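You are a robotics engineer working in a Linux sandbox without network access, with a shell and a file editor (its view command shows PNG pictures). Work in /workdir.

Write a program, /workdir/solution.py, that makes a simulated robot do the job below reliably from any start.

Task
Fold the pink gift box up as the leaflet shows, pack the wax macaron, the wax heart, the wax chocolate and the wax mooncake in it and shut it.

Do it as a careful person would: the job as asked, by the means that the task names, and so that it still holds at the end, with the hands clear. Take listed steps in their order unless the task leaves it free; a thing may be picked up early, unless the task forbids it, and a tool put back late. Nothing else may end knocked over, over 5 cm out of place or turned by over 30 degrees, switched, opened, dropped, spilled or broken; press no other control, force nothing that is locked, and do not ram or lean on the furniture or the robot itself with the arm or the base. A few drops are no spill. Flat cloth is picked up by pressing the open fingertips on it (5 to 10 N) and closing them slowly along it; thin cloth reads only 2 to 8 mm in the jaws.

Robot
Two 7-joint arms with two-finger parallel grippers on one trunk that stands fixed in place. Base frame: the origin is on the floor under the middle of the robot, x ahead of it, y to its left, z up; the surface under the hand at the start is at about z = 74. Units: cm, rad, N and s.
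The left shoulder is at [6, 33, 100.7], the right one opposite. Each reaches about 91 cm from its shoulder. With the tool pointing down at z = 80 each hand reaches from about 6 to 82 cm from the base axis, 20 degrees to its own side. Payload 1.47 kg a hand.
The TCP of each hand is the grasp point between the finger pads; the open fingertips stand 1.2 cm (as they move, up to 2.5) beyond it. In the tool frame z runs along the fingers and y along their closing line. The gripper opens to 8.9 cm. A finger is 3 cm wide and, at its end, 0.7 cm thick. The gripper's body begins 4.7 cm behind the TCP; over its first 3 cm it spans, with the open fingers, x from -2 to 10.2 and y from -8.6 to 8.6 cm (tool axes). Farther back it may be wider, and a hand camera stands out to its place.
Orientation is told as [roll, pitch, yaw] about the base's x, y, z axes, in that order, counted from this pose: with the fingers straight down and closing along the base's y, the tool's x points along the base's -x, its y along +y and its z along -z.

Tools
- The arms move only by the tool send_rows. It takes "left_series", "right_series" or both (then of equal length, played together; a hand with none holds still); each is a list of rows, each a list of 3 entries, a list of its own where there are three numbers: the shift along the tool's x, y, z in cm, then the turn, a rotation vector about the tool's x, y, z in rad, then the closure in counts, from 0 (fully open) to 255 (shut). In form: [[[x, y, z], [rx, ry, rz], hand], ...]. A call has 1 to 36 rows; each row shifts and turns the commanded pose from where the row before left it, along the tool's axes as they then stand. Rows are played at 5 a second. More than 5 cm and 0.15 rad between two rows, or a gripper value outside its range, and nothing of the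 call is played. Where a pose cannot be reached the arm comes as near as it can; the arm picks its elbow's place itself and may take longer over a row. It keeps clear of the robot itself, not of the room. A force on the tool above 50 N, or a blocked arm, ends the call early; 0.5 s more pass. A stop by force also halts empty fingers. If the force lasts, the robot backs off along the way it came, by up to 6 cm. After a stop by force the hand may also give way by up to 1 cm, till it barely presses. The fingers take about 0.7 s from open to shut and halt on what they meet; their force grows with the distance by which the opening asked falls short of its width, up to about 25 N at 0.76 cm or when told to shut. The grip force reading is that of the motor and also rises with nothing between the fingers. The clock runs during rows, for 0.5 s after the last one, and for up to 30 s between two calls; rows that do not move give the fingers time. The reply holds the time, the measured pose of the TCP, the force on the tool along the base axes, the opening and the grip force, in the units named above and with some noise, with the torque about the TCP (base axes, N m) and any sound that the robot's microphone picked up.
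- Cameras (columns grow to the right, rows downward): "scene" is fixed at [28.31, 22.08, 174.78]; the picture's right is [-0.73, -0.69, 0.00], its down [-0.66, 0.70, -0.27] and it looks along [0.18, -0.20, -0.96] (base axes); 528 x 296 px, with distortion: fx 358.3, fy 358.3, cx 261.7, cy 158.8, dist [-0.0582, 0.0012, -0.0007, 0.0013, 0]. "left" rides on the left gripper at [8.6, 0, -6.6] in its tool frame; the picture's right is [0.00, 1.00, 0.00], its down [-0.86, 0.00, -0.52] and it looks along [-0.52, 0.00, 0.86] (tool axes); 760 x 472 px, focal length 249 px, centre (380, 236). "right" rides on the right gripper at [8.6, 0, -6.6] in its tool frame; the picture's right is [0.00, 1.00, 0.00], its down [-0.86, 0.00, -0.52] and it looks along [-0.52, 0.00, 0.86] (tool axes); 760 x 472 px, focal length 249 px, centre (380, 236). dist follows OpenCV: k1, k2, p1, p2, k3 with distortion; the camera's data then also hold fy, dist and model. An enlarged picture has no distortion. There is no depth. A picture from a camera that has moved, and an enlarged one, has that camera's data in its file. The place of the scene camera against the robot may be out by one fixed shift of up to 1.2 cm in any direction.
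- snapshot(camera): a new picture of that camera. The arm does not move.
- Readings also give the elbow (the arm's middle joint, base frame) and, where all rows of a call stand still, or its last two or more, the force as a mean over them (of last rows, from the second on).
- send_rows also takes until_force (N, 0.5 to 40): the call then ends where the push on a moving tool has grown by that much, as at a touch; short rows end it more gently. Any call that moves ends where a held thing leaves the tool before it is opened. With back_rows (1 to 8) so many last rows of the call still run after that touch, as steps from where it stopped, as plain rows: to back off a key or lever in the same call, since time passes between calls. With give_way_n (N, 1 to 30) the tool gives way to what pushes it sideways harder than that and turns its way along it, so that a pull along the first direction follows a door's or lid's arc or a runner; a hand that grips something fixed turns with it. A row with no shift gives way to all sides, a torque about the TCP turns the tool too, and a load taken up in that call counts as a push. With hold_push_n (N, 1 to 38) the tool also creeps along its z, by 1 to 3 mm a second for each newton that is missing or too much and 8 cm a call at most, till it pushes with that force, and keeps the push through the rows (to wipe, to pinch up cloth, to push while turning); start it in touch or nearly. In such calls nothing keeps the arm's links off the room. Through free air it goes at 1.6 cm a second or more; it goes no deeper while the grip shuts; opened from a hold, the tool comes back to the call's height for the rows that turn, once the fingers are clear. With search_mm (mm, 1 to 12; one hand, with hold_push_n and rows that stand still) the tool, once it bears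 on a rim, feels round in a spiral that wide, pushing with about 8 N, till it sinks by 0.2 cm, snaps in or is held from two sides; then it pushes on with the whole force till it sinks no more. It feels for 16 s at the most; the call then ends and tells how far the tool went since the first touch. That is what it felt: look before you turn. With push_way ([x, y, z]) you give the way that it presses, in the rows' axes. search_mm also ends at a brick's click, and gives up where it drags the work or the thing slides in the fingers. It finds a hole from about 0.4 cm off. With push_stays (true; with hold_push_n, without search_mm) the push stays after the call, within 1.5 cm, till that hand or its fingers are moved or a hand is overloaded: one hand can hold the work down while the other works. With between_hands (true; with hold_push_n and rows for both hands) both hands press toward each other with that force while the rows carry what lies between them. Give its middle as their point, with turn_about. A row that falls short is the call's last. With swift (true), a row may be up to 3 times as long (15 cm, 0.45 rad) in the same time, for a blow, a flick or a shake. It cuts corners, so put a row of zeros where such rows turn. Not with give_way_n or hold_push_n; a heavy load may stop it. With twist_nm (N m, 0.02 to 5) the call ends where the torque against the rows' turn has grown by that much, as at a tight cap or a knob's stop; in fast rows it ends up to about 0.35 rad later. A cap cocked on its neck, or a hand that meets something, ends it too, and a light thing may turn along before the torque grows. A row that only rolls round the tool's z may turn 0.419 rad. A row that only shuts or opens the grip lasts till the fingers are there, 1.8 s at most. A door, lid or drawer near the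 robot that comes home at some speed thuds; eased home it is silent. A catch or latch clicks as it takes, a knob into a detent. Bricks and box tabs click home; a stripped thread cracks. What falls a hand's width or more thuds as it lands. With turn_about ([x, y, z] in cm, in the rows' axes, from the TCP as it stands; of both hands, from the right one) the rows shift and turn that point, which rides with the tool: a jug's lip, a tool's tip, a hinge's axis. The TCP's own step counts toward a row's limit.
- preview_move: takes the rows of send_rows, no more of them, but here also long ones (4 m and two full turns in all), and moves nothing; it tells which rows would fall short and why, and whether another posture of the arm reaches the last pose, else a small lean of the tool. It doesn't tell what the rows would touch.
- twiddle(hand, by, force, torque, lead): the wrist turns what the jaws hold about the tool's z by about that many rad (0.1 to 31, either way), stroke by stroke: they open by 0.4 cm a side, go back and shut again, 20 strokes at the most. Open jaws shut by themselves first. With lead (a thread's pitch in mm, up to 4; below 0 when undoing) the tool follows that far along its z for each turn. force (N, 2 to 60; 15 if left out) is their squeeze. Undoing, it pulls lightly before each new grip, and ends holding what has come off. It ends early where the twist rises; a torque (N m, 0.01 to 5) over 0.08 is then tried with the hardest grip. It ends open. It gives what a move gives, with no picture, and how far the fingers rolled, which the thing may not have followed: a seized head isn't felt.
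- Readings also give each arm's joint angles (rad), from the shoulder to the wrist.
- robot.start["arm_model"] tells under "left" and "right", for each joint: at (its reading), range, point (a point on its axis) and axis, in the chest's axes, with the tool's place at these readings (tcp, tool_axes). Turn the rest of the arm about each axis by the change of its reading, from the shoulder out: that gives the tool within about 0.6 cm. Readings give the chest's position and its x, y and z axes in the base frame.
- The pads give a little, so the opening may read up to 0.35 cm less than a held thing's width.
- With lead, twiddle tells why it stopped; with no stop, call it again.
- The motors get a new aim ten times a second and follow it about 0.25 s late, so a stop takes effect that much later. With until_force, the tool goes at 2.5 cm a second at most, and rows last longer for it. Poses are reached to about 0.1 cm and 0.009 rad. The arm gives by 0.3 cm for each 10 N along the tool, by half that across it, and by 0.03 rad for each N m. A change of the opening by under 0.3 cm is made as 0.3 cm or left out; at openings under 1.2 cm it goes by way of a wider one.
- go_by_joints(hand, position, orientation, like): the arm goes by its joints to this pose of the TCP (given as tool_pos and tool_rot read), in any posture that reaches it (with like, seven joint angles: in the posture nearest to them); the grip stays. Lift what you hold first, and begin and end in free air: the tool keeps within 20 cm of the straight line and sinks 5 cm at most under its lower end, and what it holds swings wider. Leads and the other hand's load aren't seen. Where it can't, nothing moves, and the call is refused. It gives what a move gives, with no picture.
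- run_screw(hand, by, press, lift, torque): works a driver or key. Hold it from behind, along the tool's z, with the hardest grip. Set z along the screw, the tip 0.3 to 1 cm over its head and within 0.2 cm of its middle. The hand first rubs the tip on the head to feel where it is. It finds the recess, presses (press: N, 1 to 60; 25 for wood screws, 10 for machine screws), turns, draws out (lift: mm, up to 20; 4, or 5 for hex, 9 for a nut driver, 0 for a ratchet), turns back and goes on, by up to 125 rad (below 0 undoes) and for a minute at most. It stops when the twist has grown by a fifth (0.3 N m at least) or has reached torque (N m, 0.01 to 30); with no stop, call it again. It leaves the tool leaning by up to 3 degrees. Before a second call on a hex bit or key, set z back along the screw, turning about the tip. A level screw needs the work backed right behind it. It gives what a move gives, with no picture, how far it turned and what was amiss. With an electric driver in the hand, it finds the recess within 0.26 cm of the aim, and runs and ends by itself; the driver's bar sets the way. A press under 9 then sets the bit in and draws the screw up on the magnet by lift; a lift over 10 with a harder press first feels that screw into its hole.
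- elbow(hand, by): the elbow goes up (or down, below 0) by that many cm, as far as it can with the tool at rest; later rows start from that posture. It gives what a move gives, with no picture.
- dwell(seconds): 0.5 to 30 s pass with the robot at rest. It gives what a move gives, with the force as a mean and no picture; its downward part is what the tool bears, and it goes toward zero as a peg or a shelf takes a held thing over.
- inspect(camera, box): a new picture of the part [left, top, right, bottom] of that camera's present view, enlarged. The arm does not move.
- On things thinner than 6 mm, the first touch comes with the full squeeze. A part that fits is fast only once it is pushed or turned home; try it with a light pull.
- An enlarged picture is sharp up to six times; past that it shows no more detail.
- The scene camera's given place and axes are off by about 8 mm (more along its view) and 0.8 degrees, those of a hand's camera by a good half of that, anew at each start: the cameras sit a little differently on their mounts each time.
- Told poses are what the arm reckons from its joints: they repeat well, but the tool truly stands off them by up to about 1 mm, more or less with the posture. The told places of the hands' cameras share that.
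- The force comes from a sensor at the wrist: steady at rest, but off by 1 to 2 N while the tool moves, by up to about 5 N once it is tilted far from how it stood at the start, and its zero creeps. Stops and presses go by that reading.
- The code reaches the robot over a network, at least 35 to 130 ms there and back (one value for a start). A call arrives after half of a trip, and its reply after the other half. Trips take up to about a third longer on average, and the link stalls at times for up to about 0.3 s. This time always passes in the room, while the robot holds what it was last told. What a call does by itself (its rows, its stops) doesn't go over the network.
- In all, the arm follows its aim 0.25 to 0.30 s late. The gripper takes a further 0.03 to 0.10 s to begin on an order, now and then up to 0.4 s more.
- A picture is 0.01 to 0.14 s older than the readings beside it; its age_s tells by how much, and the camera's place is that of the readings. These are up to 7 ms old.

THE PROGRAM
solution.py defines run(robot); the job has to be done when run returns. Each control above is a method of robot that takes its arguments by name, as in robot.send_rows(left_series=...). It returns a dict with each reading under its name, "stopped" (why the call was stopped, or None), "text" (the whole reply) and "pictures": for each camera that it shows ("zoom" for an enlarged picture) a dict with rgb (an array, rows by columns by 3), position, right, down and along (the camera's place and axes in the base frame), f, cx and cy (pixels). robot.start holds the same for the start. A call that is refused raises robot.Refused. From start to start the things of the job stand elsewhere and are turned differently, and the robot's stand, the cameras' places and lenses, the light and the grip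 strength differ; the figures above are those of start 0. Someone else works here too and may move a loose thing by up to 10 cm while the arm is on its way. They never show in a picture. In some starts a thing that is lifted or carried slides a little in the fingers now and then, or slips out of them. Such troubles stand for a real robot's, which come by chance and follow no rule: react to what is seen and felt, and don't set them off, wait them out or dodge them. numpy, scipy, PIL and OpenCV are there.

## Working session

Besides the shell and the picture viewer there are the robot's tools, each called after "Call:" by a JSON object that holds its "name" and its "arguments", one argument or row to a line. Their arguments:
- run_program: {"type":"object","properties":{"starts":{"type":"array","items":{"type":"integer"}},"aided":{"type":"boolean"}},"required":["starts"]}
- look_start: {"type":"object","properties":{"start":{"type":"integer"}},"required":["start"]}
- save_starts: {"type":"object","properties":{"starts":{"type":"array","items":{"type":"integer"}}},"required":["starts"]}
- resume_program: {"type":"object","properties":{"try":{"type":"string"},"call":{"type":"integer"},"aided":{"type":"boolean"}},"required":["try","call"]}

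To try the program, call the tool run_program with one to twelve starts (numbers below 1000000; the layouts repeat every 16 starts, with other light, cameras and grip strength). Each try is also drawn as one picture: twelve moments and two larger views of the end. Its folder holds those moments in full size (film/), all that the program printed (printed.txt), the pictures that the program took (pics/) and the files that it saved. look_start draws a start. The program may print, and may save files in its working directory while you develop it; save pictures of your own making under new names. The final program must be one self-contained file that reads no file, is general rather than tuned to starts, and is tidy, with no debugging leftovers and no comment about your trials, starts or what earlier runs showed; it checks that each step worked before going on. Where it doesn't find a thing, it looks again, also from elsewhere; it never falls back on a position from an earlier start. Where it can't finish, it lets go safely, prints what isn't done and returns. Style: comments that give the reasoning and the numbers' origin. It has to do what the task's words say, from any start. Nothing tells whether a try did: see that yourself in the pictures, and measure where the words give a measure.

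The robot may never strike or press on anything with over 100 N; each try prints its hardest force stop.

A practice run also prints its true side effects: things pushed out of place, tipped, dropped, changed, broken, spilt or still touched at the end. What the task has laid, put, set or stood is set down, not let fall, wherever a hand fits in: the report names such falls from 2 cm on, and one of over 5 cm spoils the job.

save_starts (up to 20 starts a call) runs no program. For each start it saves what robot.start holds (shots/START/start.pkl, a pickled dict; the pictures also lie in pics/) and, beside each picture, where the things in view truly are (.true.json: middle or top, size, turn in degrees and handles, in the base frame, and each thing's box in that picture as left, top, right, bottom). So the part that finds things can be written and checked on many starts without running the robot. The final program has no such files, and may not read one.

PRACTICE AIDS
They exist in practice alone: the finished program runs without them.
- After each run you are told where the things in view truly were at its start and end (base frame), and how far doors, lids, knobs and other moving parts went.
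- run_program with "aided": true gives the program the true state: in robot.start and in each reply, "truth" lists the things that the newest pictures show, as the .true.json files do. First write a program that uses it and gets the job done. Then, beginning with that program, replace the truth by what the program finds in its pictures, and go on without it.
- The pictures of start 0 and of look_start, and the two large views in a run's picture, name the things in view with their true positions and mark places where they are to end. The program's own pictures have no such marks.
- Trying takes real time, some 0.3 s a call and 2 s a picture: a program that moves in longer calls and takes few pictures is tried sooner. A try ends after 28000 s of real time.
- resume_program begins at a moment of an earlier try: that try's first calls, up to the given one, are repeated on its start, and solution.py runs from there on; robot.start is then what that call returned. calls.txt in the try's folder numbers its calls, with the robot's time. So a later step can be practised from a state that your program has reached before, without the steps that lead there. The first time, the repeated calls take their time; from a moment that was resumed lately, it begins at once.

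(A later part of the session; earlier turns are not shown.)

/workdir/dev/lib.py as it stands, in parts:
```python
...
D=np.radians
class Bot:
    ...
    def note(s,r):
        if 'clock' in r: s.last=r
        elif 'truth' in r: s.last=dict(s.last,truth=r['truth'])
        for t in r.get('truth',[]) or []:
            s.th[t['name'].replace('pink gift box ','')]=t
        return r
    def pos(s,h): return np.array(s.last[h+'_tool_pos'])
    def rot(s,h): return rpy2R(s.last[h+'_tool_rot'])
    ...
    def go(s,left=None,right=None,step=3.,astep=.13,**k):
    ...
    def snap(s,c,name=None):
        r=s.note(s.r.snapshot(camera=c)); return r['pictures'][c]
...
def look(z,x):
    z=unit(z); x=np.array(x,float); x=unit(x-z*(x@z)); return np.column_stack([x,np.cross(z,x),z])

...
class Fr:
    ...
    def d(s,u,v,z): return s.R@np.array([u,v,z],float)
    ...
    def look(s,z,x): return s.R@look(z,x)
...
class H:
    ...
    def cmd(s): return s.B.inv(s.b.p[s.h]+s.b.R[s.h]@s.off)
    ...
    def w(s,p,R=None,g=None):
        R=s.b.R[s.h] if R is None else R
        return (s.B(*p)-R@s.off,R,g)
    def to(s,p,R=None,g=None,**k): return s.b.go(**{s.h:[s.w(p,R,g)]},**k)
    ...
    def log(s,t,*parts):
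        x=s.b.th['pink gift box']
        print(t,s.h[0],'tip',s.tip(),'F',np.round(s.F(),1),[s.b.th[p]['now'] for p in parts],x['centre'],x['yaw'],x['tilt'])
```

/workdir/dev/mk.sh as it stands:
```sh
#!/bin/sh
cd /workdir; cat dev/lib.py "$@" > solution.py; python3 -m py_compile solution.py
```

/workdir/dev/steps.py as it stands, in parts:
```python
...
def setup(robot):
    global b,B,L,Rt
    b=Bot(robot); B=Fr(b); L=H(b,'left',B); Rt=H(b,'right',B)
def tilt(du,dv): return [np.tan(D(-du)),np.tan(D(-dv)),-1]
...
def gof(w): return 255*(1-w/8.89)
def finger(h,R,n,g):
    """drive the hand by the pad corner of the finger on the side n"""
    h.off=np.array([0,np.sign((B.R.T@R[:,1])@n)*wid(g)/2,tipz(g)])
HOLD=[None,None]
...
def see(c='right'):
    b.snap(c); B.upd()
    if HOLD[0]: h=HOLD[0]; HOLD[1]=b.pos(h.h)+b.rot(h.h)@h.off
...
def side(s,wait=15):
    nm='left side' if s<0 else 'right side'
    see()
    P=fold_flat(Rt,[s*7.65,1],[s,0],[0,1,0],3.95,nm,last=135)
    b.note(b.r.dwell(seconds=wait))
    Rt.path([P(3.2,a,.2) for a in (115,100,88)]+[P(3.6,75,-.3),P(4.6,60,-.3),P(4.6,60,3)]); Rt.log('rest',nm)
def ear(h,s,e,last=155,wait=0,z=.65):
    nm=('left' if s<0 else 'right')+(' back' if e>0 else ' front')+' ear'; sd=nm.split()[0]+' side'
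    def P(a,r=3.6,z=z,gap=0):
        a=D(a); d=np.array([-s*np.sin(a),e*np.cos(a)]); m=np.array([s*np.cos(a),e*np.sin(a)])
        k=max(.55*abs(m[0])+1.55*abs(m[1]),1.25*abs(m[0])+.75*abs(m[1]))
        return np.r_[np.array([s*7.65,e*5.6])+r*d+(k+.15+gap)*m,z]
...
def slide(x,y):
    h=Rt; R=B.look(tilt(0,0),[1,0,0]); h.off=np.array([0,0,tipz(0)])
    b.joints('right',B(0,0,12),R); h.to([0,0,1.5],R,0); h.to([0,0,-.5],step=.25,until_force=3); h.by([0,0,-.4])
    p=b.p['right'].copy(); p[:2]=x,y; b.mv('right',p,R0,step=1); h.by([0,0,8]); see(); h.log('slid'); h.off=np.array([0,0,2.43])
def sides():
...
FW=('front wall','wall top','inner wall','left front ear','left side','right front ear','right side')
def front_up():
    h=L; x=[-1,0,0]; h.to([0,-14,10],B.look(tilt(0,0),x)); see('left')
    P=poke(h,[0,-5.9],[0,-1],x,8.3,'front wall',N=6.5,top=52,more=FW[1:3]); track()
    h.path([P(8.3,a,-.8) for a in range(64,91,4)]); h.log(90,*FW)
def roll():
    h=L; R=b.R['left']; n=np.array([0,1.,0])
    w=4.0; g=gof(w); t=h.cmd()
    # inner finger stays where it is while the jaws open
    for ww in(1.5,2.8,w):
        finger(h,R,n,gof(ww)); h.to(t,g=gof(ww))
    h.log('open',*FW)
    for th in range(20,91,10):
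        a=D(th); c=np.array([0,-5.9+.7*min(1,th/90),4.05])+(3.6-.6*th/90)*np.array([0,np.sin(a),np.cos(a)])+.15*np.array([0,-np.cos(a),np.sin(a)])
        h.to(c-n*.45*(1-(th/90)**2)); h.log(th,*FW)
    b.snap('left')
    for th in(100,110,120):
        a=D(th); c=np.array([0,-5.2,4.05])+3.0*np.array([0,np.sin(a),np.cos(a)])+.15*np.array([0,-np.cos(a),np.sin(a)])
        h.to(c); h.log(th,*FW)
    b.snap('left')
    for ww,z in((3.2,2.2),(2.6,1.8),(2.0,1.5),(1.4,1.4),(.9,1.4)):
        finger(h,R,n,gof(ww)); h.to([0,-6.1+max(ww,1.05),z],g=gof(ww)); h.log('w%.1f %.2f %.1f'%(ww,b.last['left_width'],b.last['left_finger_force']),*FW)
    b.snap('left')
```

View /workdir/view/a.png

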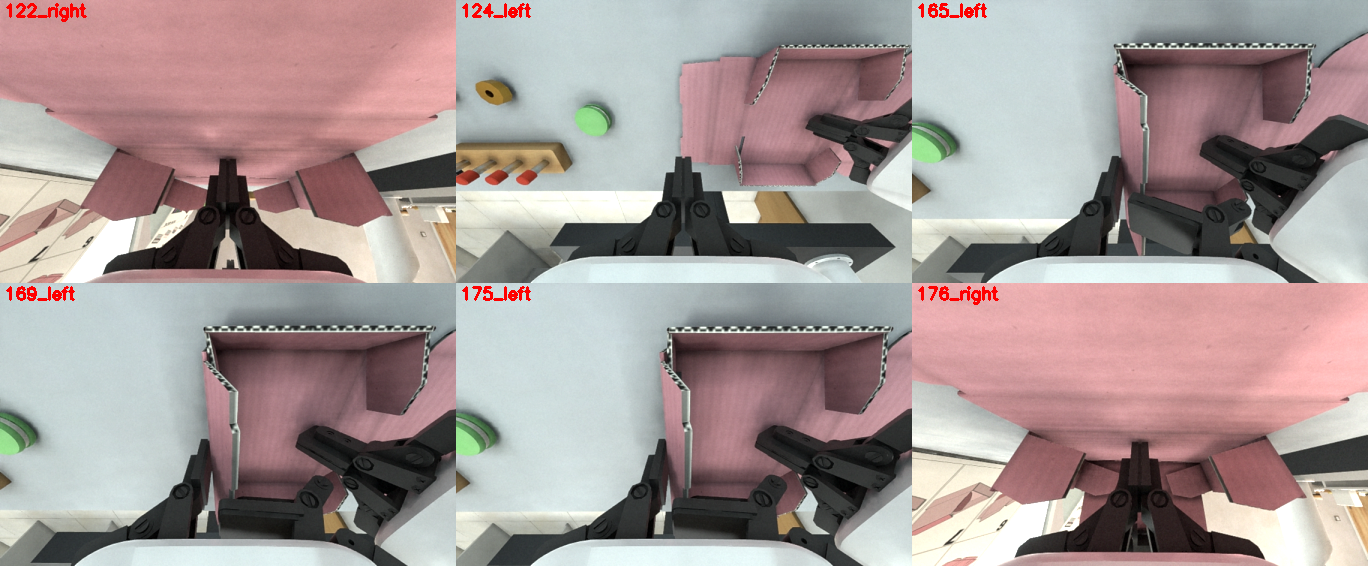

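```bash
cd /workdir
python3 - <<'E'
s=open('dev/steps.py').read()
a=s.index('def roll')
s=s[:a]+'''def inner(th,r=3.0):
    a=D(th); k=min(1,th/90); b2=D(90*k)
    return np.array([0,-5.9+.7*np.sin(b2),4.05+.7*np.cos(b2)])+r*np.array([0,np.sin(a),np.cos(a)])+.15*np.array([0,-np.cos(a),np.sin(a)])
def roll():
    h=L; n=np.array([0,1.,0]); Rf=lambda f:B.look(tilt(0,-f),[-1,0,0]); go=lambda ws,**k:b.go(left=ws,**k)
    h.off=np.array([0,0,2.43])
    for ths in((10,20,30),(40,50,60),(70,80,90),(100,),(110,)):
        go([h.w(inner(th,2.9)-n*.45*max(0,1-th/60),Rf(25*min(1,th/40))) for th in ths]); h.log(ths[-1],*FW)
    b.snap('left'); b.note(b.r.dwell(seconds=5))
    go([h.w(inner(th,2.9),Rf(25)) for th in(100,85,70,55,40)]); h.log('back',*FW)
    t=h.cmd(); w=4.2
    for ww in(1.5,2.8,w):
        finger(h,Rf(25),n,gof(ww)); h.to(t,g=gof(ww))
    h.log('open',*FW); b.snap('left')
    for th,f in((55,25),(70,25),(80,23),(90,20),(105,14),(120,8),(135,3),(150,0),(165,0),(180,0),(184,0)):
        c=inner(th,3.0-.3*max(0,th-120)/60); ww=w if th<=90 else (c[1]+6.15)/np.cos(D(f))
        finger(h,Rf(f),n,gof(ww)); h.to(c,Rf(f),g=gof(ww)); h.log('%d w%.1f %.2f %.1f'%(th,ww,b.last['left_width'],b.last['left_finger_force']),*FW)
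        if th==120: b.snap('left')
    b.snap('left')
'''
open('dev/steps.py','w').write(s)
E
cat > dev/e09.py <<'E'
def run(robot):
    setup(robot); HOLD[:]=Rt,b.pos('right')+b.rot('right')@Rt.off; see('left'); roll(); b.snap('right')
E
dev/mk.sh dev/steps.py dev/e09.py
```

```text
(no output)
```

Call:
{"name": "resume_program", "arguments": {
  "try": "025_start2",
  "call": 127,
  "aided": true
}}

```text
start 2: the program ran to its end; ended at 222 s after 27 calls; force stops 0; side effects: sweet box is still touched; sweet box front is still touched; sweet box inner is still touched; picture: runs/026_start2/film.png
truly, at the start (base frame, cm): pink gift box middle [48.9, -6.1, 74.1], turned 177.0 degrees; wax macaron middle [53.3, 21.7, 75.0], turned -23.0 degrees; pink gift box inside top [48.9, -6.3, 74.3], turned 177.0 degrees; wax heart middle [69.8, 13.6, 74.9], turned -86.0 degrees; wax chocolate middle [51.3, -37.0, 74.8], turned 177.0 degrees; wax mooncake middle [69.6, -29.9, 74.9], turned -21.0 degrees; core pin middle [47.0, 30.5, 77.3], turned -90.0 degrees; pink gift box inner wall middle [49.5, 6.3, 74.1], turned to 0.0 degrees (shut 90.0, open 0.0); pink gift box right lid wing middle [39.5, -21.1, 74.1], turned to 0.0 degrees (shut 90.0, open 0.0); pink gift box wall top middle [49.4, 4.1, 74.1], turned to -0.0 degrees (shut 90.0, open 0.0); pink gift box right front ear middle [39.7, 2.4, 74.1], turned to -0.0 degrees (shut 90.0, open 0.0); pink gift box lid middle [48.1, -21.3, 74.1], turned to -0.0 degrees (shut 90.0, open 0.0); pink gift box front wall middle [49.3, 1.8, 74.1], turned to -0.0 degrees (shut 90.0, open 0.0); core pin middle [47.0, 34.5, 77.3], turned -90.0 degrees; pink gift box lid flap middle [47.7, -28.2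, 74.1], turned to 0.0 degrees (shut 90.0, open 0.0); pink gift box right back ear middle [38.9, -13.4, 74.1], turned to 0.0 degrees (shut 90.0, open 0.0)
truly, at the end (base frame, cm): pink gift box middle [52.8, -4.6, 74.1], turned 179.0 degrees; wax macaron middle [53.3, 21.7, 75.0], turned -23.0 degrees; pink gift box inside top [52.8, -4.8, 74.3], turned 179.0 degrees; wax heart middle [69.8, 13.6, 74.9], turned -86.0 degrees; wax chocolate middle [51.3, -37.0, 74.8], turned 177.0 degrees; wax mooncake middle [69.6, -29.9, 74.9], turned -21.0 degrees; pink gift box wall top middle [52.9, 1.2, 78.4], turned to 28.4 degrees (shut 90.0, open 0.0); pink gift box inner wall middle [52.9, -0.3, 77.3], turned to 109.0 degrees (shut 90.0, open 0.0); pink gift box front wall middle [52.9, 1.3, 76.1], turned to 88.8 degrees (shut 90.0, open 0.0); pink gift box back wall middle [52.7, -12.5, 74.1], turned to 0.3 degrees (shut 90.0, open 0.0); pink gift box left back ear middle [58.5, -10.8, 76.4], turned to 76.6 degrees (shut 90.0, open 0.0); pink gift box right front ear middle [47.4, 1.0, 76.4], turned to 89.3 degrees (shut 90.0, open 0.0); pink gift box left front ear middle [58.4, 0.9, 76.4], turned to 89.3 degrees (shut 90.0, open 0.0); pink gift box right back ear middle [47.0, -10.6, 76.4], turned to 77.0 degrees (shut 90.0, open 0.0); pink gift box left side middle [60.8, -4.7, 76.1], turned to 81.9 degrees (shut 90.0, open 0.0); pink gift box right side middle [44.9, -4.5, 76.1], turned to 81.9 degrees (shut 90.0, open 0.0)
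truly, parts that move: pink gift box inner wall turns from 90 (shut) to 0 (open) degrees: 0 at the start, -1.7 to 109 on the way, 109 at the end; pink gift box right lid wing turns from 90 (shut) to 0 (open) degrees: 0 at the start, 0 to 0 on the way, 0 at the end; pink gift box wall top turns from 90 (shut) to 0 (open) degrees: -0 at the start, -1.3 to 52.5 on the way, 28.4 at the end; pink gift box right front ear turns from 90 (shut) to 0 (open) degrees: -0 at the start, -0 to 139.9 on the way, 89.3 at the end; pink gift box lid turns from 90 (shut) to 0 (open) degrees: -0 at the start, -0.2 to -0 on the way, -0.2 at the end; pink gift box front wall turns from 90 (shut) to 0 (open) degrees: -0 at the start, -0 to 100.4 on the way, 88.8 at the end; pink gift box lid flap turns from 90 (shut) to 0 (open) degrees: 0 at the start, 0 to 0 on the way, 0 at the end; pink gift box right back ear turns from 90 (shut) to 0 (open) degrees: 0 at the start, 0 to 77.1 on the way, 77 at the end
30 l tip [ 0.04 -4.57  7.13] F [-0.4 -2.4  0.9] [95.4, 12.6, 9.0, 108.9, 73.5, 108.1, 72.8] [52.7, -4.6, 74.1] 180.0 0
60 l tip [ 0.01 -2.89  5.98] F [-0.6 -3.5  2.8] [97.9, 37.3, 12.6, 121.5, 71.9, 120.0, 71.3] [52.7, -4.6, 74.1] 180.0 0
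90 l tip [-0.01 -2.28  5.13] F [ 7.4 -6.7 17.3] [100.3, 47.9, 17.7, 129.5, 71.8, 134.3, 71.5] [52.7, -4.6, 74.1] 180.0 0
100 l tip [-0.02 -2.24  5.02] F [10.5 -8.7 24.8] [100.4, 48.5, 19.4, 131.2, 72.4, 133.3, 70.9] [52.7, -4.6, 74.1] 179.0 0
110 l tip [-0.03 -2.21  4.95] F [11.8 -7.6 30.5] [100.4, 48.5, 21.3, 132.6, 72.8, 134.4, 71.5] [52.8, -4.6, 74.1] 179.0 0
back l tip [ 0.09 -3.67  6.77] F [ 0.3 -1.   0.4] [88.9, 35.8, 12.5, 95.1, 72.9, 94.7, 73.8] [52.8, -4.6, 74.1] 179.0 0
open l tip [ 0.04 -3.65  6.75] F [ 0.4 -0.9  1.8] [87.7, 37.5, 13.7, 93.2, 73.5, 93.2, 73.8] [52.8, -4.6, 74.1] 179.0 0
55 w4.2 4.26 0.1 l tip [-0.02 -2.91  6.26] F [ 1.  -1.7  2.7] [93.0, 36.2, 18.9, 101.2, 74.5, 101.1, 74.6] [52.8, -4.6, 74.1] 179.0 0
70 w4.2 4.29 1.2 l tip [ 0.01 -2.45  5.65] F [ 1.8 -2.4  6.9] [93.0, 33.2, 35.6, 100.5, 74.7, 100.4, 74.8] [52.8, -4.6, 74.1] 179.0 0
80 w4.2 4.33 2.0 l tip [-0.02 -2.13  5.12] F [ 2.6 -1.4  6.9] [92.6, 30.0, 50.2, 99.1, 75.1, 99.0, 75.1] [52.8, -4.6, 74.1] 179.0 0
90 w4.2 4.37 3.3 l tip [-0.01 -1.97  4.61] F [ 1.7 -0.4  8.9] [92.2, 26.9, 63.1, 97.5, 75.4, 97.5, 75.4] [52.8, -4.6, 74.1] 179.0 0
105 w4.0 4.22 5.4 l tip [-0.01 -1.99  4.12] F [ 5.6 -2.1 15. ] [91.7, 21.8, 77.1, 95.1, 76.1, 95.0, 76.0] [52.8, -4.6, 74.1] 179.0 0
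120 w3.7 3.88 8.0 l tip [-0.06 -2.25  3.7 ] F [ 8.3 -3.9 19.5] [91.3, 19.5, 88.0, 93.4, 77.1, 93.4, 77.1] [52.8, -4.6, 74.1] 179.0 0
135 w3.1 3.50 10.0 l tip [-0.05 -2.7   3.3 ] F [ 9.1 -4.5 23.1] [91.1, 20.7, 95.5, 92.8, 78.6, 92.8, 78.6] [52.8, -4.6, 74.1] 179.0 0
150 w2.5 2.93 14.9 l tip [-0.06 -3.24  3.15] F [12.7 -7.2 29.1] [91.0, 22.3, 99.6, 92.5, 79.4, 92.5, 79.4] [52.8, -4.6, 74.1] 179.0 0
165 w1.8 2.74 24.6 l tip [-0.07 -3.69  3.  ] F [ 9.8 -2.1 28.4] [90.4, 22.9, 103.0, 91.5, 80.2, 91.5, 80.2] [52.8, -4.6, 74.1] 179.0 0
180 w1.1 2.55 25.6 l tip [-0.1  -4.2   2.81] F [ 7.3  0.9 26. ] [88.8, 25.8, 106.8, 89.3, 81.1, 89.3, 81.1] [52.8, -4.6, 74.1] 179.0 0
184 w0.9 2.43 23.1 l tip [-0.09 -4.36  2.69] F [ 4.8  3.7 21.1] [88.8, 28.0, 108.8, 89.3, 81.8, 89.3, 81.8] [52.8, -4.6, 74.1] 179.0 0
```

```bash
cd /workdir; head -4 runs/026_start2/printed.txt; python3 dev/vis.py 26 '*left' 3 0.6; tail -28 runs/026_start2/calls.txt | tr '\n' ';'
```

```text
30 l tip [ 0.04 -4.57  7.13] F [-0.4 -2.4  0.9] [95.4, 12.6, 9.0, 108.9, 73.5, 108.1, 72.8] [52.7, -4.6, 74.1] 180.0 0
60 l tip [ 0.01 -2.89  5.98] F [-0.6 -3.5  2.8] [97.9, 37.3, 12.6, 121.5, 71.9, 120.0, 71.3] [52.7, -4.6, 74.1] 180.0 0
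90 l tip [-0.01 -2.28  5.13] F [ 7.4 -6.7 17.3] [100.3, 47.9, 17.7, 129.5, 71.8, 134.3, 71.5] [52.7, -4.6, 74.1] 180.0 0
100 l tip [-0.02 -2.24  5.02] F [10.5 -8.7 24.8] [100.4, 48.5, 19.4, 131.2, 72.4, 133.3, 70.9] [52.7, -4.6, 74.1] 179.0 0
127 195.1 s send_rows;128 195.2 s snapshot;129 196.3 s send_rows;130 197.5 s send_rows;131 198.6 s send_rows;132 199.4 s send_rows;133 200.2 s send_rows;134 200.2 s snapshot;135 205.8 s dwell;136 207.5 s send_rows;137 209.5 s send_rows;138 210.8 s send_rows;139 211.5 s send_rows;140 211.6 s snapshot;141 212.3 s send_rows;142 213.1 s send_rows;143 213.8 s send_rows;144 214.6 s send_rows;145 215.8 s send_rows;146 217.1 s send_rows;147 217.2 s snapshot;148 218.6 s send_rows;149 219.4 s send_rows;150 220.1 s send_rows;151 221.1 s send_rows;152 221.8 s send_rows;153 221.9 s snapshot;154 221.9 s snapshot;
```

View /workdir/view/a.png

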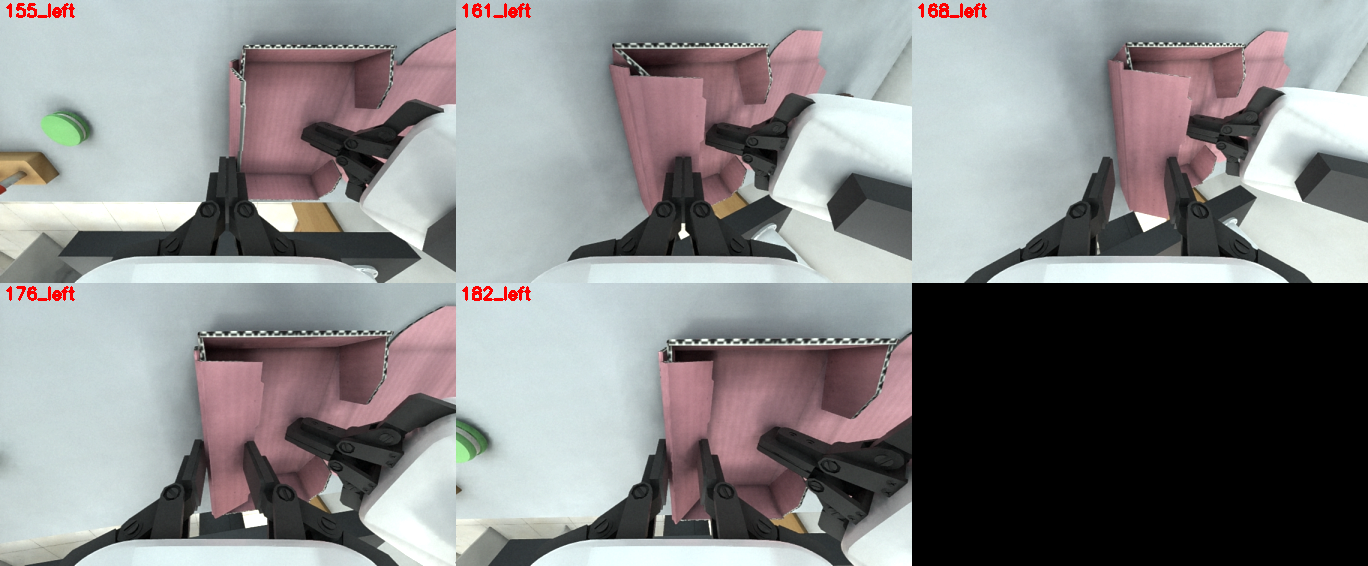

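```bash
cd /workdir
python3 - <<'E'
s=open('dev/steps.py').read()
s=s.replace("3.95,nm,last=135)\n","3.95,nm,last=135)\n    ears=(nm,nm.split()[0]+' front ear',nm.split()[0]+' back ear')\n    for a in (142,149,156):\n        Rt.to(P(3.25,a,.28)); Rt.log(a,*ears)\n")
s=s.replace("for a in (115,100,88)]+[P(3.6,75,-.3),P(4.6,60,-.3),P(4.6,60,3)]); Rt.log('rest',nm)","for a in (140,125,110,95,85)]+[P(3.6,75,-.3),P(4.6,60,-.3),P(4.6,60,3)]); Rt.log('rest',*ears)")
open('dev/steps.py','w').write(s)
E
cat > dev/e07.py <<'E'
def run(robot):
    setup(robot); slide(53,-4); sides(); front_up(); roll()
E
dev/mk.sh dev/steps.py dev/e07.py
```

```text
(no output)
```

Call:
{"name": "run_program", "arguments": {
  "starts": [2],
  "aided": true
}}

```text
start 2: the program ran to its end; ended at 232 s after 158 calls; force stops 0; side effects: sweet box is still touched; sweet box inner is still touched; picture: runs/027_start2/film.png
truly, at the start (base frame, cm): pink gift box middle [48.9, -6.1, 74.1], turned 177.0 degrees; wax macaron middle [53.3, 21.7, 75.0], turned -23.0 degrees; pink gift box inside top [48.9, -6.3, 74.3], turned 177.0 degrees; wax heart middle [69.8, 13.6, 74.9], turned -86.0 degrees; wax chocolate middle [51.3, -37.0, 74.8], turned 177.0 degrees; wax mooncake middle [69.6, -29.9, 74.9], turned -21.0 degrees; core pin middle [47.0, 30.5, 77.3], turned -90.0 degrees; pink gift box inner wall middle [49.5, 6.3, 74.1], turned to 0.0 degrees (shut 90.0, open 0.0); pink gift box right lid wing middle [39.5, -21.1, 74.1], turned to 0.0 degrees (shut 90.0, open 0.0); pink gift box wall top middle [49.4, 4.1, 74.1], turned to -0.0 degrees (shut 90.0, open 0.0); pink gift box right front ear middle [39.7, 2.4, 74.1], turned to -0.0 degrees (shut 90.0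, open 0.0); pink gift box lid middle [48.1, -21.3, 74.1], turned to -0.0 degrees (shut 90.0, open 0.0); pink gift box front wall middle [49.3, 1.8, 74.1], turned to -0.0 degrees (shut 90.0, open 0.0); core pin middle [47.0, 34.5, 77.3], turned -90.0 degrees; pink gift box lid flap middle [47.7, -28.2, 74.1], turned to 0.0 degrees (shut 90.0, open 0.0); pink gift box right back ear middle [38.9, -13.4, 74.1], turned to 0.0 degrees (shut 90.0, open 0.0)
truly, at the end (base frame, cm): pink gift box middle [52.7, -4.5, 74.1], turned 179.0 degrees; wax macaron middle [53.3, 21.7, 75.0], turned -23.0 degrees; pink gift box inside top [52.7, -4.7, 74.3], turned 179.0 degrees; wax heart middle [69.8, 13.6, 74.9], turned -86.0 degrees; wax chocolate middle [51.3, -37.0, 74.8], turned 177.0 degrees; wax mooncake middle [69.6, -29.9, 74.9], turned -21.0 degrees; pink gift box inner wall middle [52.8, 0.6, 78.4], turned to 58.5 degrees (shut 90.0, open 0.0); pink gift box wall top middle [52.9, 2.7, 78.1], turned to 52.6 degrees (shut 90.0, open 0.0); pink gift box front wall middle [52.9, 2.1, 76.0], turned to 67.8 degrees (shut 90.0, open 0.0); pink gift box back wall middle [52.5, -12.4, 74.2], turned to 0.2 degrees (shut 90.0, open 0.0); pink gift box left back ear middle [58.3, -10.6, 76.4], turned to 80.6 degrees (shut 90.0, open 0.0); pink gift box left front ear middle [58.4, 1.2, 76.4], turned to 84.8 degrees (shut 90.0, open 0.0); pink gift box right back ear middle [46.8, -10.4, 76.4], turned to 79.1 degrees (shut 90.0, open 0.0); pink gift box right front ear middle [47.3, 1.4, 76.4], turned to 84.8 degrees (shut 90.0, open 0.0); pink gift box left side middle [60.6, -4.7, 76.1], turned to 82.3 degrees (shut 90.0, open 0.0); pink gift box right side middle [44.8, -4.3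, 76.1], turned to 82.3 degrees (shut 90.0, open 0.0)
truly, parts that move: pink gift box inner wall turns from 90 (shut) to 0 (open) degrees: 0 at the start, -1.4 to 58.5 on the way, 58.5 at the end; pink gift box right lid wing turns from 90 (shut) to 0 (open) degrees: 0 at the start, 0 to 0.1 on the way, 0.1 at the end; pink gift box wall top turns from 90 (shut) to 0 (open) degrees: -0 at the start, -1.9 to 58 on the way, 52.6 at the end; pink gift box right front ear turns from 90 (shut) to 0 (open) degrees: -0 at the start, -27.9 to 152.2 on the way, 84.8 at the end; pink gift box lid turns from 90 (shut) to 0 (open) degrees: -0 at the start, -0.1 to -0 on the way, -0.1 at the end; pink gift box front wall turns from 90 (shut) to 0 (open) degrees: -0 at the start, -0 to 95.6 on the way, 67.8 at the end; pink gift box lid flap turns from 90 (shut) to 0 (open) degrees: 0 at the start, 0 to 0 on the way, -0 at the end; pink gift box right back ear turns from 90 (shut) to 0 (open) degrees: 0 at the start, -27.9 to 154.9 on the way, 79.1 at the end
p [  0.04 -10.67   6.48] F [ 0.5 -2.4  0.6] [48.6, 10.1, 8.8] [52.7, -4.7, 74.1] 179.0 0
90 l tip [ 0.03 -6.76  7.62] F [-0.5 -1.6  1.5] [82.0, 8.4, 7.3, 87.2, 76.6, 87.3, 77.4] [52.7, -4.7, 74.1] 179.0 0
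30 l tip [-0.04 -4.66  7.45] F [-0.3 -3.1  0.7] [93.7, 12.2, 9.8, 105.6, 76.5, 106.5, 77.2] [52.7, -4.7, 74.1] 179.0 0
60 l tip [-0.09 -2.92  6.27] F [-0.3 -2.6  2.7] [95.2, 37.6, 12.9, 114.7, 75.8, 117.6, 76.9] [52.7, -4.7, 74.1] 179.0 0
90 l tip [-0.09 -2.32  5.16] F [ 4.  -5.1 12.6] [95.6, 50.2, 23.2, 115.3, 77.0, 120.7, 76.8] [52.7, -4.7, 74.1] 179.0 0
100 l tip [-0.09 -2.33  4.91] F [ 5.  -5.  17.2] [95.4, 45.2, 35.5, 115.1, 77.4, 119.7, 76.8] [52.7, -4.7, 74.1] 179.0 0
110 l tip [-0.1 -2.3  4.8] F [ 8.7 -6.4 23.3] [95.3, 43.7, 39.7, 115.3, 77.8, 119.6, 77.2] [52.7, -4.7, 74.1] 179.0 0
back l tip [ 0.05 -3.76  7.07] F [ 0.7 -0.8  1. ] [81.0, 31.1, 27.7, 87.4, 80.1, 87.4, 80.4] [52.7, -4.8, 74.1] 179.0 0
open l tip [ 0.04 -3.74  7.05] F [-0.4 -1.4  1.2] [59.6, 26.6, 24.1, 81.7, 80.1, 81.9, 80.4] [52.7, -4.7, 74.1] 179.0 0
55 w4.2 4.26 0.7 l tip [-0.06 -3.07  6.64] F [-0.2 -2.   3.6] [69.2, 35.4, 27.0, 84.3, 79.9, 84.5, 80.3] [52.7, -4.7, 74.1] 179.0 0
70 w4.2 4.37 4.7 l tip [-0.05 -2.45  5.91] F [ 1.2 -1.9  6.4] [82.5, 35.3, 25.4, 87.7, 79.9, 87.8, 80.3] [52.7, -4.7, 74.1] 179.0 0
80 w4.2 4.48 7.9 l tip [-0.03 -2.17  5.61] F [ 2.8 -1.1  9.3] [85.7, 36.1, 25.3, 88.5, 79.9, 88.5, 80.3] [52.7, -4.7, 74.1] 179.0 0
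90 w4.2 4.64 12.8 l tip [-0.04 -2.    5.2 ] F [ 2.7 -0.9 12.3] [86.0, 41.6, 25.4, 88.9, 79.9, 88.7, 80.3] [52.7, -4.7, 74.1] 179.0 0
105 w4.0 4.22 1.9 l tip [-0.05 -2.18  3.91] F [ 0.4 -0.8  5.9] [75.1, 52.9, 40.1, 85.9, 79.9, 86.0, 80.3] [52.7, -4.7, 74.1] 179.0 0
120 w3.7 3.88 2.6 l tip [-0.06 -2.25  3.3 ] F [0.1 1.1 7. ] [74.0, 58.0, 42.0, 85.6, 80.0, 85.7, 80.3] [52.7, -4.7, 74.1] 179.0 0
135 w3.1 3.46 4.5 l tip [-0.09 -2.56  2.79] F [1.5 2.6 8.7] [72.0, 55.3, 49.6, 85.2, 80.5, 85.3, 80.5] [52.7, -4.7, 74.1] 179.0 0
150 w2.5 2.89 9.0 l tip [-0.05 -2.76  2.66] F [ 0.1  7.9 10.4] [71.6, 53.4, 53.5, 85.2, 80.8, 85.2, 80.8] [52.7, -4.7, 74.1] 179.0 0
165 w1.8 2.89 18.9 l tip [-0.07 -3.18  2.59] F [ 0.8  9.8 11.5] [71.0, 52.7, 55.4, 85.1, 81.1, 85.1, 81.1] [52.7, -4.6, 74.1] 179.0 0
180 w1.1 2.89 19.1 l tip [-0.06 -3.85  2.58] F [ 0.1 10.9 12. ] [68.7, 52.6, 57.5, 84.8, 81.8, 84.8, 81.8] [52.7, -4.5, 74.1] 179.0 0
184 w0.9 2.89 19.5 l tip [-0.06 -4.02  2.56] F [ 0.3 10.  12.1] [67.8, 52.6, 58.5, 84.8, 82.2, 84.8, 82.2] [52.7, -4.5, 74.1] 179.0 0
```

```bash
cd /workdir; head -36 runs/027_start2/printed.txt | sed 's/\[5[0-9.]*, -[0-9.]*, 74.*//'; grep snapshot runs/027_start2/calls.txt | tr '\n' ';'
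```

```text
slid r tip [-0.42 -0.56  7.81] F [-0.   0.1 -0.2] [] 
hold l tip [-0.12 -0.93  1.14] F [-0.6  0.5 19. ] [] 
60 n13 7.3 [52.45 -4.73] r tip [-9.51  1.22  3.28] F [-7.2  1.2  4.6] [57.5] 
free [52.45 -4.74] r tip [-11.7    1.06   4.09] F [0.2 0.  0. ] [25.5] 
60 r tip [-10.38   1.09   2.85] F [-5.2 -0.3  2.4] [55.7] 
over r tip [-5.88  1.05  2.67] F [-2.1  0.2  2.1] [133.1] 
142 r tip [-5.75  1.03  2.54] F [-3.8 -0.2  3.8] [135.6, -1.9, -1.9] 
149 r tip [-5.63  1.01  2.44] F [-4.   0.   6.3] [138.0, -6.1, -6.1] 
156 r tip [-5.51  1.03  2.31] F [-2.4  0.6  9.5] [140.7, -12.2, -12.2] 
rest r tip [-10.38   1.01   6.93] F [-0.1 -0.  -0.3] [85.2, -10.7, -10.7] 
over r tip [-4.64  3.06  0.65] F [0.7 0.4 0.1] [152.0, 80.5] 
rest r tip [-5.91  9.46  6.97] F [-0.1  0.3  0. ] [80.7, 78.0] 
63 n15 6.8 [52.89 -4.6 ] r tip [9.33 1.2  3.4 ] F [6.4 2.  4.5] [61.0] 
free [52.89 -4.6 ] r tip [11.77  1.04  4.25] F [-0.1  0.1 -0.1] [27.4] 
60 r tip [10.37  0.96  2.58] F [ 3.   0.  -1.8] [70.1] 
over r tip [6.05 0.9  2.65] F [3.2 0.1 0.9] [131.5] 
142 r tip [5.84 0.91 2.48] F [4.3 0.1 2.6] [135.5, -1.8, -1.8] 
149 r tip [5.68 0.91 2.29] F [6.9 0.3 5.9] [138.9, -7.7, -7.7] 
156 r tip [5.5  0.89 2.06] F [8.7 2.8 9.8] [143.0, -17.3, -17.3] 
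rest r tip [10.54  1.01  7.13] F [-0.2  0.3 -0.2] [87.3, -13.4, -13.4] 
over r tip [4.73 2.95 0.76] F [-0.6  0.2  0.4] [154.9, 83.2] 
rest r tip [6.01 9.49 7.14] F [-0.1 -0.1 -0.3] [79.2, 76.8] 
hold r tip [-0.06  2.44  1.11] F [ 0.5  0.2 20.5] [] 
over l tip [-4.61 -3.1   0.66] F [ 0.4 -0.2  0.2] [151.6, 81.6] 
rest l tip [-5.93 -9.58  7.06] F [-0.3 -0.4 -0.1] [78.2, 76.6] 
over l tip [ 4.69 -3.06  0.7 ] F [-0.4 -0.7 -0.1] [152.2, 84.1] 
rest l tip [ 5.99 -9.57  7.03] F [ 0.  -0.3 -0.1] [77.8, 77.4] 
 box 
 box 
54 n17 5.9 [52.72 -4.53] l tip [ -0.03 -10.6    6.53] F [ 1.  -5.4  3.8] [39.6, 14.3, 12.7] 
free [52.72 -4.53] l tip [  0.09 -14.13   5.77] F [-0.1 -0.3  0.1] [13.8, -0.5, -0.2] 
60 l tip [  0.04 -10.67   6.48] F [ 0.5 -2.4  0.6] [48.6, 10.1, 8.8] 
90 l tip [ 0.03 -6.76  7.62] F [-0.5 -1.6  1.5] [82.0, 8.4, 7.3, 87.2, 76.6, 87.3, 77.4] 
30 l tip [-0.04 -4.66  7.45] F [-0.3 -3.1  0.7] [93.7, 12.2, 9.8, 105.6, 76.5, 106.5, 77.2] 
60 l tip [-0.09 -2.92  6.27] F [-0.3 -2.6  2.7] [95.2, 37.6, 12.9, 114.7, 75.8, 117.6, 76.9] 
90 l tip [-0.09 -2.32  5.16] F [ 4.  -5.1 12.6] [95.6, 50.2, 23.2, 115.3, 77.0, 120.7, 76.8] 
7 8.6 s snapshot;17 28.6 s snapshot;45 74.0 s snapshot;51 86.4 s snapshot;81 133.3 s snapshot;94 152.4 s snapshot;100 163.7 s snapshot;105 174.4 s snapshot;106 174.5 s snapshot;108 177.7 s snapshot;139 210.6 s snapshot;145 221.2 s snapshot;152 227.9 s snapshot;158 232.2 s snapshot;
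```

```bash
cd /workdir; python3 - <<'E'
s=open('dev/steps.py').read()
a=s.index('def roll')
s=s[:a]+'''def nudge(h,s,wait=3):
    nm='left side' if s<0 else 'right side'
    h.to([s*11,-2,8]); h.to([s*10.5,-2,3]); 
    for u in (8.3,8.05): h.to([s*u,-2,3],step=.5); h.log('nudge',nm)
    b.note(b.r.dwell(seconds=wait)); h.to([s*10.5,-2,3],step=.5); h.to([s*10.5,-2,8]); h.log('rest',nm)
def roll():
    h=L; n=np.array([0,1.,0]); Rf=lambda f:B.look(tilt(0,-f),[-1,0,0]); go=lambda ws,**k:b.go(left=ws,**k)
    h.off=np.array([0,0,2.43])
    for ths in((10,20,30),(40,50,60),(70,)):
        go([h.w(inner(th,2.9)-n*.45*max(0,1-th/60),Rf(25*min(1,th/40))) for th in ths]); h.log(ths[-1],*FW)
    go([h.w(inner(th,2.9),Rf(f)) for th,f in((55,30),(40,38),(25,45))]+[h.w([0,-6,6.8],Rf(48))]); h.log('back',*FW)
    t=h.cmd(); w=5.0
    for ww in(1.5,3.2,w):
        finger(h,Rf(48),n,gof(ww)); h.to(t,g=gof(ww))
    h.log('open',*FW); b.snap('left')
    for th in(30,45,60,75,90,105,120,135,150,165,180,184):
        c=inner(th,3.0-.3*max(0,th-120)/60); d=c-[0,-6.1,min(2.2,c[2])]; f=np.degrees(np.arctan2(d[2],d[1])); ww=np.linalg.norm(d)
        if th<=60: f=48; ww=w
        finger(h,Rf(f),n,gof(ww)); h.to(c,Rf(f),g=gof(ww)); h.log('%d w%.1f %.2f %.1f'%(th,ww,b.last['left_width'],b.last['left_finger_force']),*FW)
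        if th in(60,120): b.snap('left')
    b.snap('left')
'''
open('dev/steps.py','w').write(s)
E
cat > dev/e09.py <<'E'
def run(robot):
    setup(robot); HOLD[:]=Rt,b.pos('right')+b.rot('right')@Rt.off; see('left'); nudge(L,1); nudge(L,-1); front_up(); roll(); b.snap('right')
E
dev/mk.sh dev/steps.py dev/e09.py
```

```text
(no output)
```

Call:
{"name": "resume_program", "arguments": {
  "try": "027_start2",
  "call": 106,
  "aided": true
}}

```text
start 2: the program ran to its end; ended at 250 s after 65 calls; force stops 0; side effects: sweet box is still touched; picture: runs/028_start2/film.png
truly, at the start (base frame, cm): pink gift box middle [48.9, -6.1, 74.1], turned 177.0 degrees; wax macaron middle [53.3, 21.7, 75.0], turned -23.0 degrees; pink gift box inside top [48.9, -6.3, 74.3], turned 177.0 degrees; wax heart middle [69.8, 13.6, 74.9], turned -86.0 degrees; wax chocolate middle [51.3, -37.0, 74.8], turned 177.0 degrees; wax mooncake middle [69.6, -29.9, 74.9], turned -21.0 degrees; core pin middle [47.0, 30.5, 77.3], turned -90.0 degrees; pink gift box inner wall middle [49.5, 6.3, 74.1], turned to 0.0 degrees (shut 90.0, open 0.0); pink gift box right lid wing middle [39.5, -21.1, 74.1], turned to 0.0 degrees (shut 90.0, open 0.0); pink gift box wall top middle [49.4, 4.1, 74.1], turned to -0.0 degrees (shut 90.0, open 0.0); pink gift box right front ear middle [39.7, 2.4, 74.1], turned to -0.0 degrees (shut 90.0, open 0.0); pink gift box lid middle [48.1, -21.3, 74.1], turned to -0.0 degrees (shut 90.0, open 0.0); pink gift box front wall middle [49.3, 1.8, 74.1], turned to -0.0 degrees (shut 90.0, open 0.0); core pin middle [47.0, 34.5, 77.3], turned -90.0 degrees; pink gift box lid flap middle [47.7, -28.2, 74.1], turned to 0.0 degrees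 (shut 90.0, open 0.0); pink gift box right back ear middle [38.9, -13.4, 74.1], turned to 0.0 degrees (shut 90.0, open 0.0)
truly, at the end (base frame, cm): pink gift box middle [52.6, -4.8, 74.1], turned -180.0 degrees; wax macaron middle [53.3, 21.7, 75.0], turned -23.0 degrees; pink gift box inside top [52.6, -4.9, 74.3], turned -180.0 degrees; wax heart middle [69.8, 13.6, 74.9], turned -86.0 degrees; wax chocolate middle [51.3, -37.0, 74.8], turned 177.0 degrees; wax mooncake middle [69.6, -29.9, 74.9], turned -21.0 degrees; pink gift box front wall middle [52.6, 3.0, 74.7], turned to 16.6 degrees (shut 90.0, open 0.0); pink gift box back wall middle [52.6, -12.6, 74.1], turned to 0.3 degrees (shut 90.0, open 0.0); pink gift box wall top middle [52.6, 5.2, 75.4], turned to 8.3 degrees (shut 90.0, open 0.0); pink gift box left front ear middle [58.1, 1.3, 76.3], turned to 78.2 degrees (shut 90.0, open 0.0); pink gift box left back ear middle [58.3, -10.7, 76.3], turned to 80.6 degrees (shut 90.0, open 0.0); pink gift box right front ear middle [47.1, 1.3, 76.3], turned to 77.8 degrees (shut 90.0, open 0.0); pink gift box right back ear middle [46.9, -10.8, 76.3], turned to 79.1 degrees (shut 90.0, open 0.0); pink gift box inner wall middle [52.6, 7.3, 76.3], turned to -0.7 degrees (shut 90.0, open 0.0); pink gift box left side middle [60.5, -4.7, 76.1], turned to 83.5 degrees (shut 90.0, open 0.0); pink gift box right side middle [44.7, -4.8, 76.1], turned to 83.4 degrees (shut 90.0, open 0.0)
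truly, parts that move: pink gift box inner wall turns from 90 (shut) to 0 (open) degrees: 0 at the start, -1.3 to 13.9 on the way, -0.7 at the end; pink gift box right lid wing turns from 90 (shut) to 0 (open) degrees: 0 at the start, 0 to 0.1 on the way, 0.1 at the end; pink gift box wall top turns from 90 (shut) to 0 (open) degrees: -0 at the start, -0 to 17.5 on the way, 8.3 at the end; pink gift box right front ear turns from 90 (shut) to 0 (open) degrees: -0 at the start, -27.9 to 152.2 on the way, 77.8 at the end; pink gift box lid turns from 90 (shut) to 0 (open) degrees: -0 at the start, -0.2 to -0 on the way, -0.2 at the end; pink gift box front wall turns from 90 (shut) to 0 (open) degrees: -0 at the start, -0.1 to 29.7 on the way, 16.6 at the end; pink gift box lid flap turns from 90 (shut) to 0 (open) degrees: 0 at the start, 0 to 0 on the way, -0 at the end; pink gift box right back ear turns from 90 (shut) to 0 (open) degrees: 0 at the start, -27.9 to 154.9 on the way, 79.1 at the end
-4.45] l tip [ -0.08 -14.35   5.31] F [-0.2 -0.5  0. ] [8.0, 1.4, -1.3] [52.5, -4.5, 74.1] -180.0 0
60 l tip [ -0.06 -10.58   6.56] F [-0.3 -0.4  0.1] [16.6, 8.3, -0.7] [52.6, -4.8, 74.1] -180.0 0
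90 l tip [ 0.02 -6.69  7.62] F [-0.3 -0.5  0.1] [16.6, 8.3, -0.7, 78.2, 83.5, 77.8, 83.4] [52.6, -4.8, 74.1] -180.0 0
30 l tip [-0.03 -4.51  7.39] F [-0.4 -0.6  0.1] [16.6, 8.3, -0.7, 78.2, 83.5, 77.8, 83.4] [52.6, -4.8, 74.1] -180.0 0
60 l tip [ 0.02 -2.8   6.19] F [ 0.  -0.7  0.3] [16.6, 8.3, -0.7, 78.2, 83.5, 77.8, 83.4] [52.6, -4.8, 74.1] -180.0 0
70 l tip [-0.02 -2.56  5.59] F [-0.2 -0.4 -0.1] [16.6, 8.3, -0.7, 78.2, 83.5, 77.8, 83.4] [52.6, -4.8, 74.1] -180.0 0
back l tip [-0.02 -5.97  7.02] F [-0.1 -0.4  0.2] [16.6, 8.3, -0.7, 78.2, 83.5, 77.8, 83.4] [52.6, -4.8, 74.1] -180.0 0
open l tip [-0.   -6.02  6.95] F [ 0.  -0.4  0.5] [16.6, 8.3, -0.7, 78.2, 83.5, 77.8, 83.4] [52.6, -4.8, 74.1] -180.0 0
30 w5.0 5.02 0.1 l tip [ 0.02 -4.25  7.44] F [-0.1 -0.6  0. ] [16.6, 8.3, -0.7, 78.2, 83.5, 77.8, 83.4] [52.6, -4.8, 74.1] -180.0 0
45 w5.0 5.02 0.0 l tip [ 0.   -3.35  6.91] F [-0.2 -0.5  0.2] [16.6, 8.3, -0.7, 78.2, 83.5, 77.8, 83.4] [52.6, -4.8, 74.1] -180.0 0
60 w5.0 5.02 0.0 l tip [ 0.01 -2.76  6.14] F [-0.1 -0.8  0.2] [16.6, 8.3, -0.7, 78.2, 83.5, 77.8, 83.4] [52.6, -4.8, 74.1] -180.0 0
75 w4.8 4.67 0.0 l tip [-0.04 -2.39  5.26] F [-0.1 -0.9 -0.1] [16.6, 8.3, -0.7, 78.2, 83.5, 77.8, 83.4] [52.6, -4.8, 74.1] -180.0 0
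90 w4.4 4.41 0.0 l tip [-0.04 -2.17  4.35] F [-0.1 -0.5  0.3] [16.6, 8.3, -0.7, 78.2, 83.5, 77.8, 83.4] [52.6, -4.8, 74.1] -180.0 0
105 w4.0 3.99 0.1 l tip [-0.05 -2.26  3.56] F [ 0.1 -0.4  0.2] [16.6, 8.3, -0.7, 78.2, 83.5, 77.8, 83.4] [52.6, -4.8, 74.1] -180.0 0
120 w3.6 3.61 0.0 l tip [-0.07 -2.58  2.78] F [-0.1 -0.4  0. ] [16.6, 8.3, -0.7, 78.2, 83.5, 77.8, 83.4] [52.6, -4.8, 74.1] -180.0 0
135 w3.1 3.08 0.0 l tip [-0.05 -3.03  2.19] F [-0.3 -0.4  0.1] [16.6, 8.3, -0.7, 78.2, 83.5, 77.8, 83.4] [52.6, -4.8, 74.1] -180.0 0
150 w2.5 2.47 0.1 l tip [-0.07 -3.66  1.74] F [-0.3 -0.2  0.1] [16.6, 8.3, -0.7, 78.2, 83.5, 77.8, 83.4] [52.6, -4.8, 74.1] -180.0 0
165 w1.8 1.79 0.0 l tip [-0.08 -4.35  1.5 ] F [-0.2 -0.2  0.2] [16.6, 8.3, -0.7, 78.2, 83.5, 77.8, 83.4] [52.6, -4.8, 74.1] -180.0 0
180 w1.0 1.06 0.0 l tip [-0.06 -5.11  1.45] F [-0.3 -0.3  0. ] [16.6, 8.3, -0.7, 78.2, 83.5, 77.8, 83.4] [52.6, -4.8, 74.1] -180.0 0
184 w0.9 0.80 0.0 l tip [-0.07 -5.25  1.4 ] F [-0.2 -0.4  0.3] [16.6, 8.3, -0.7, 78.2, 83.5, 77.8, 83.4] [52.6, -4.8, 74.1] -180.0 0
```

```bash
cd /workdir; head -12 runs/028_start2/printed.txt| sed 's/\[5[0-9.]*, -[0-9.]*, 74.*//';  grep snapshot runs/028_start2/calls.txt | tr '\n' ';'
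```

```text
nudge l tip [ 8.85 -1.95  2.97] F [ 9.2 -2.5  3.3] [92.5] 
nudge l tip [ 8.63 -1.96  2.95] F [11.6 -3.3  4.6] [92.5] 
rest l tip [10.54 -2.05  7.99] F [-0.2 -0.2 -0.1] [87.7] 
nudge l tip [-8.86 -2.26  3.18] F [-7.2 -1.4 -1. ] [92.5] 
nudge l tip [-8.68 -2.41  3.18] F [-9.8 -1.5 -0.8] [92.5] 
rest l tip [-10.53  -2.08   8.02] F [-0.2 -0.3 -0.1] [86.5] 
slipped
46 n16 -0.3 [52.47 -4.45] l tip [  0.07 -10.44   6.04] F [-0.2 -0.2  0. ] [8.0, 1.4, -1.3] 
free [52.47 -4.45] l tip [ -0.08 -14.35   5.31] F [-0.2 -0.5  0. ] [8.0, 1.4, -1.3] 
60 l tip [ -0.06 -10.58   6.56] F [-0.3 -0.4  0.1] [16.6, 8.3, -0.7] 
90 l tip [ 0.02 -6.69  7.62] F [-0.3 -0.5  0.1] [16.6, 8.3, -0.7, 78.2, 83.5, 77.8, 83.4] 
30 l tip [-0.03 -4.51  7.39] F [-0.4 -0.6  0.1] [16.6, 8.3, -0.7, 78.2, 83.5, 77.8, 83.4] 
7 8.6 s snapshot;17 28.6 s snapshot;45 74.0 s snapshot;51 86.4 s snapshot;81 133.3 s snapshot;94 152.4 s snapshot;100 163.7 s snapshot;105 174.4 s snapshot;106 174.5 s snapshot;107 174.6 s snapshot;123 201.3 s snapshot;155 236.3 s snapshot;159 238.7 s snapshot;164 243.0 s snapshot;170 249.5 s snapshot;171 249.5 s snapshot;
```

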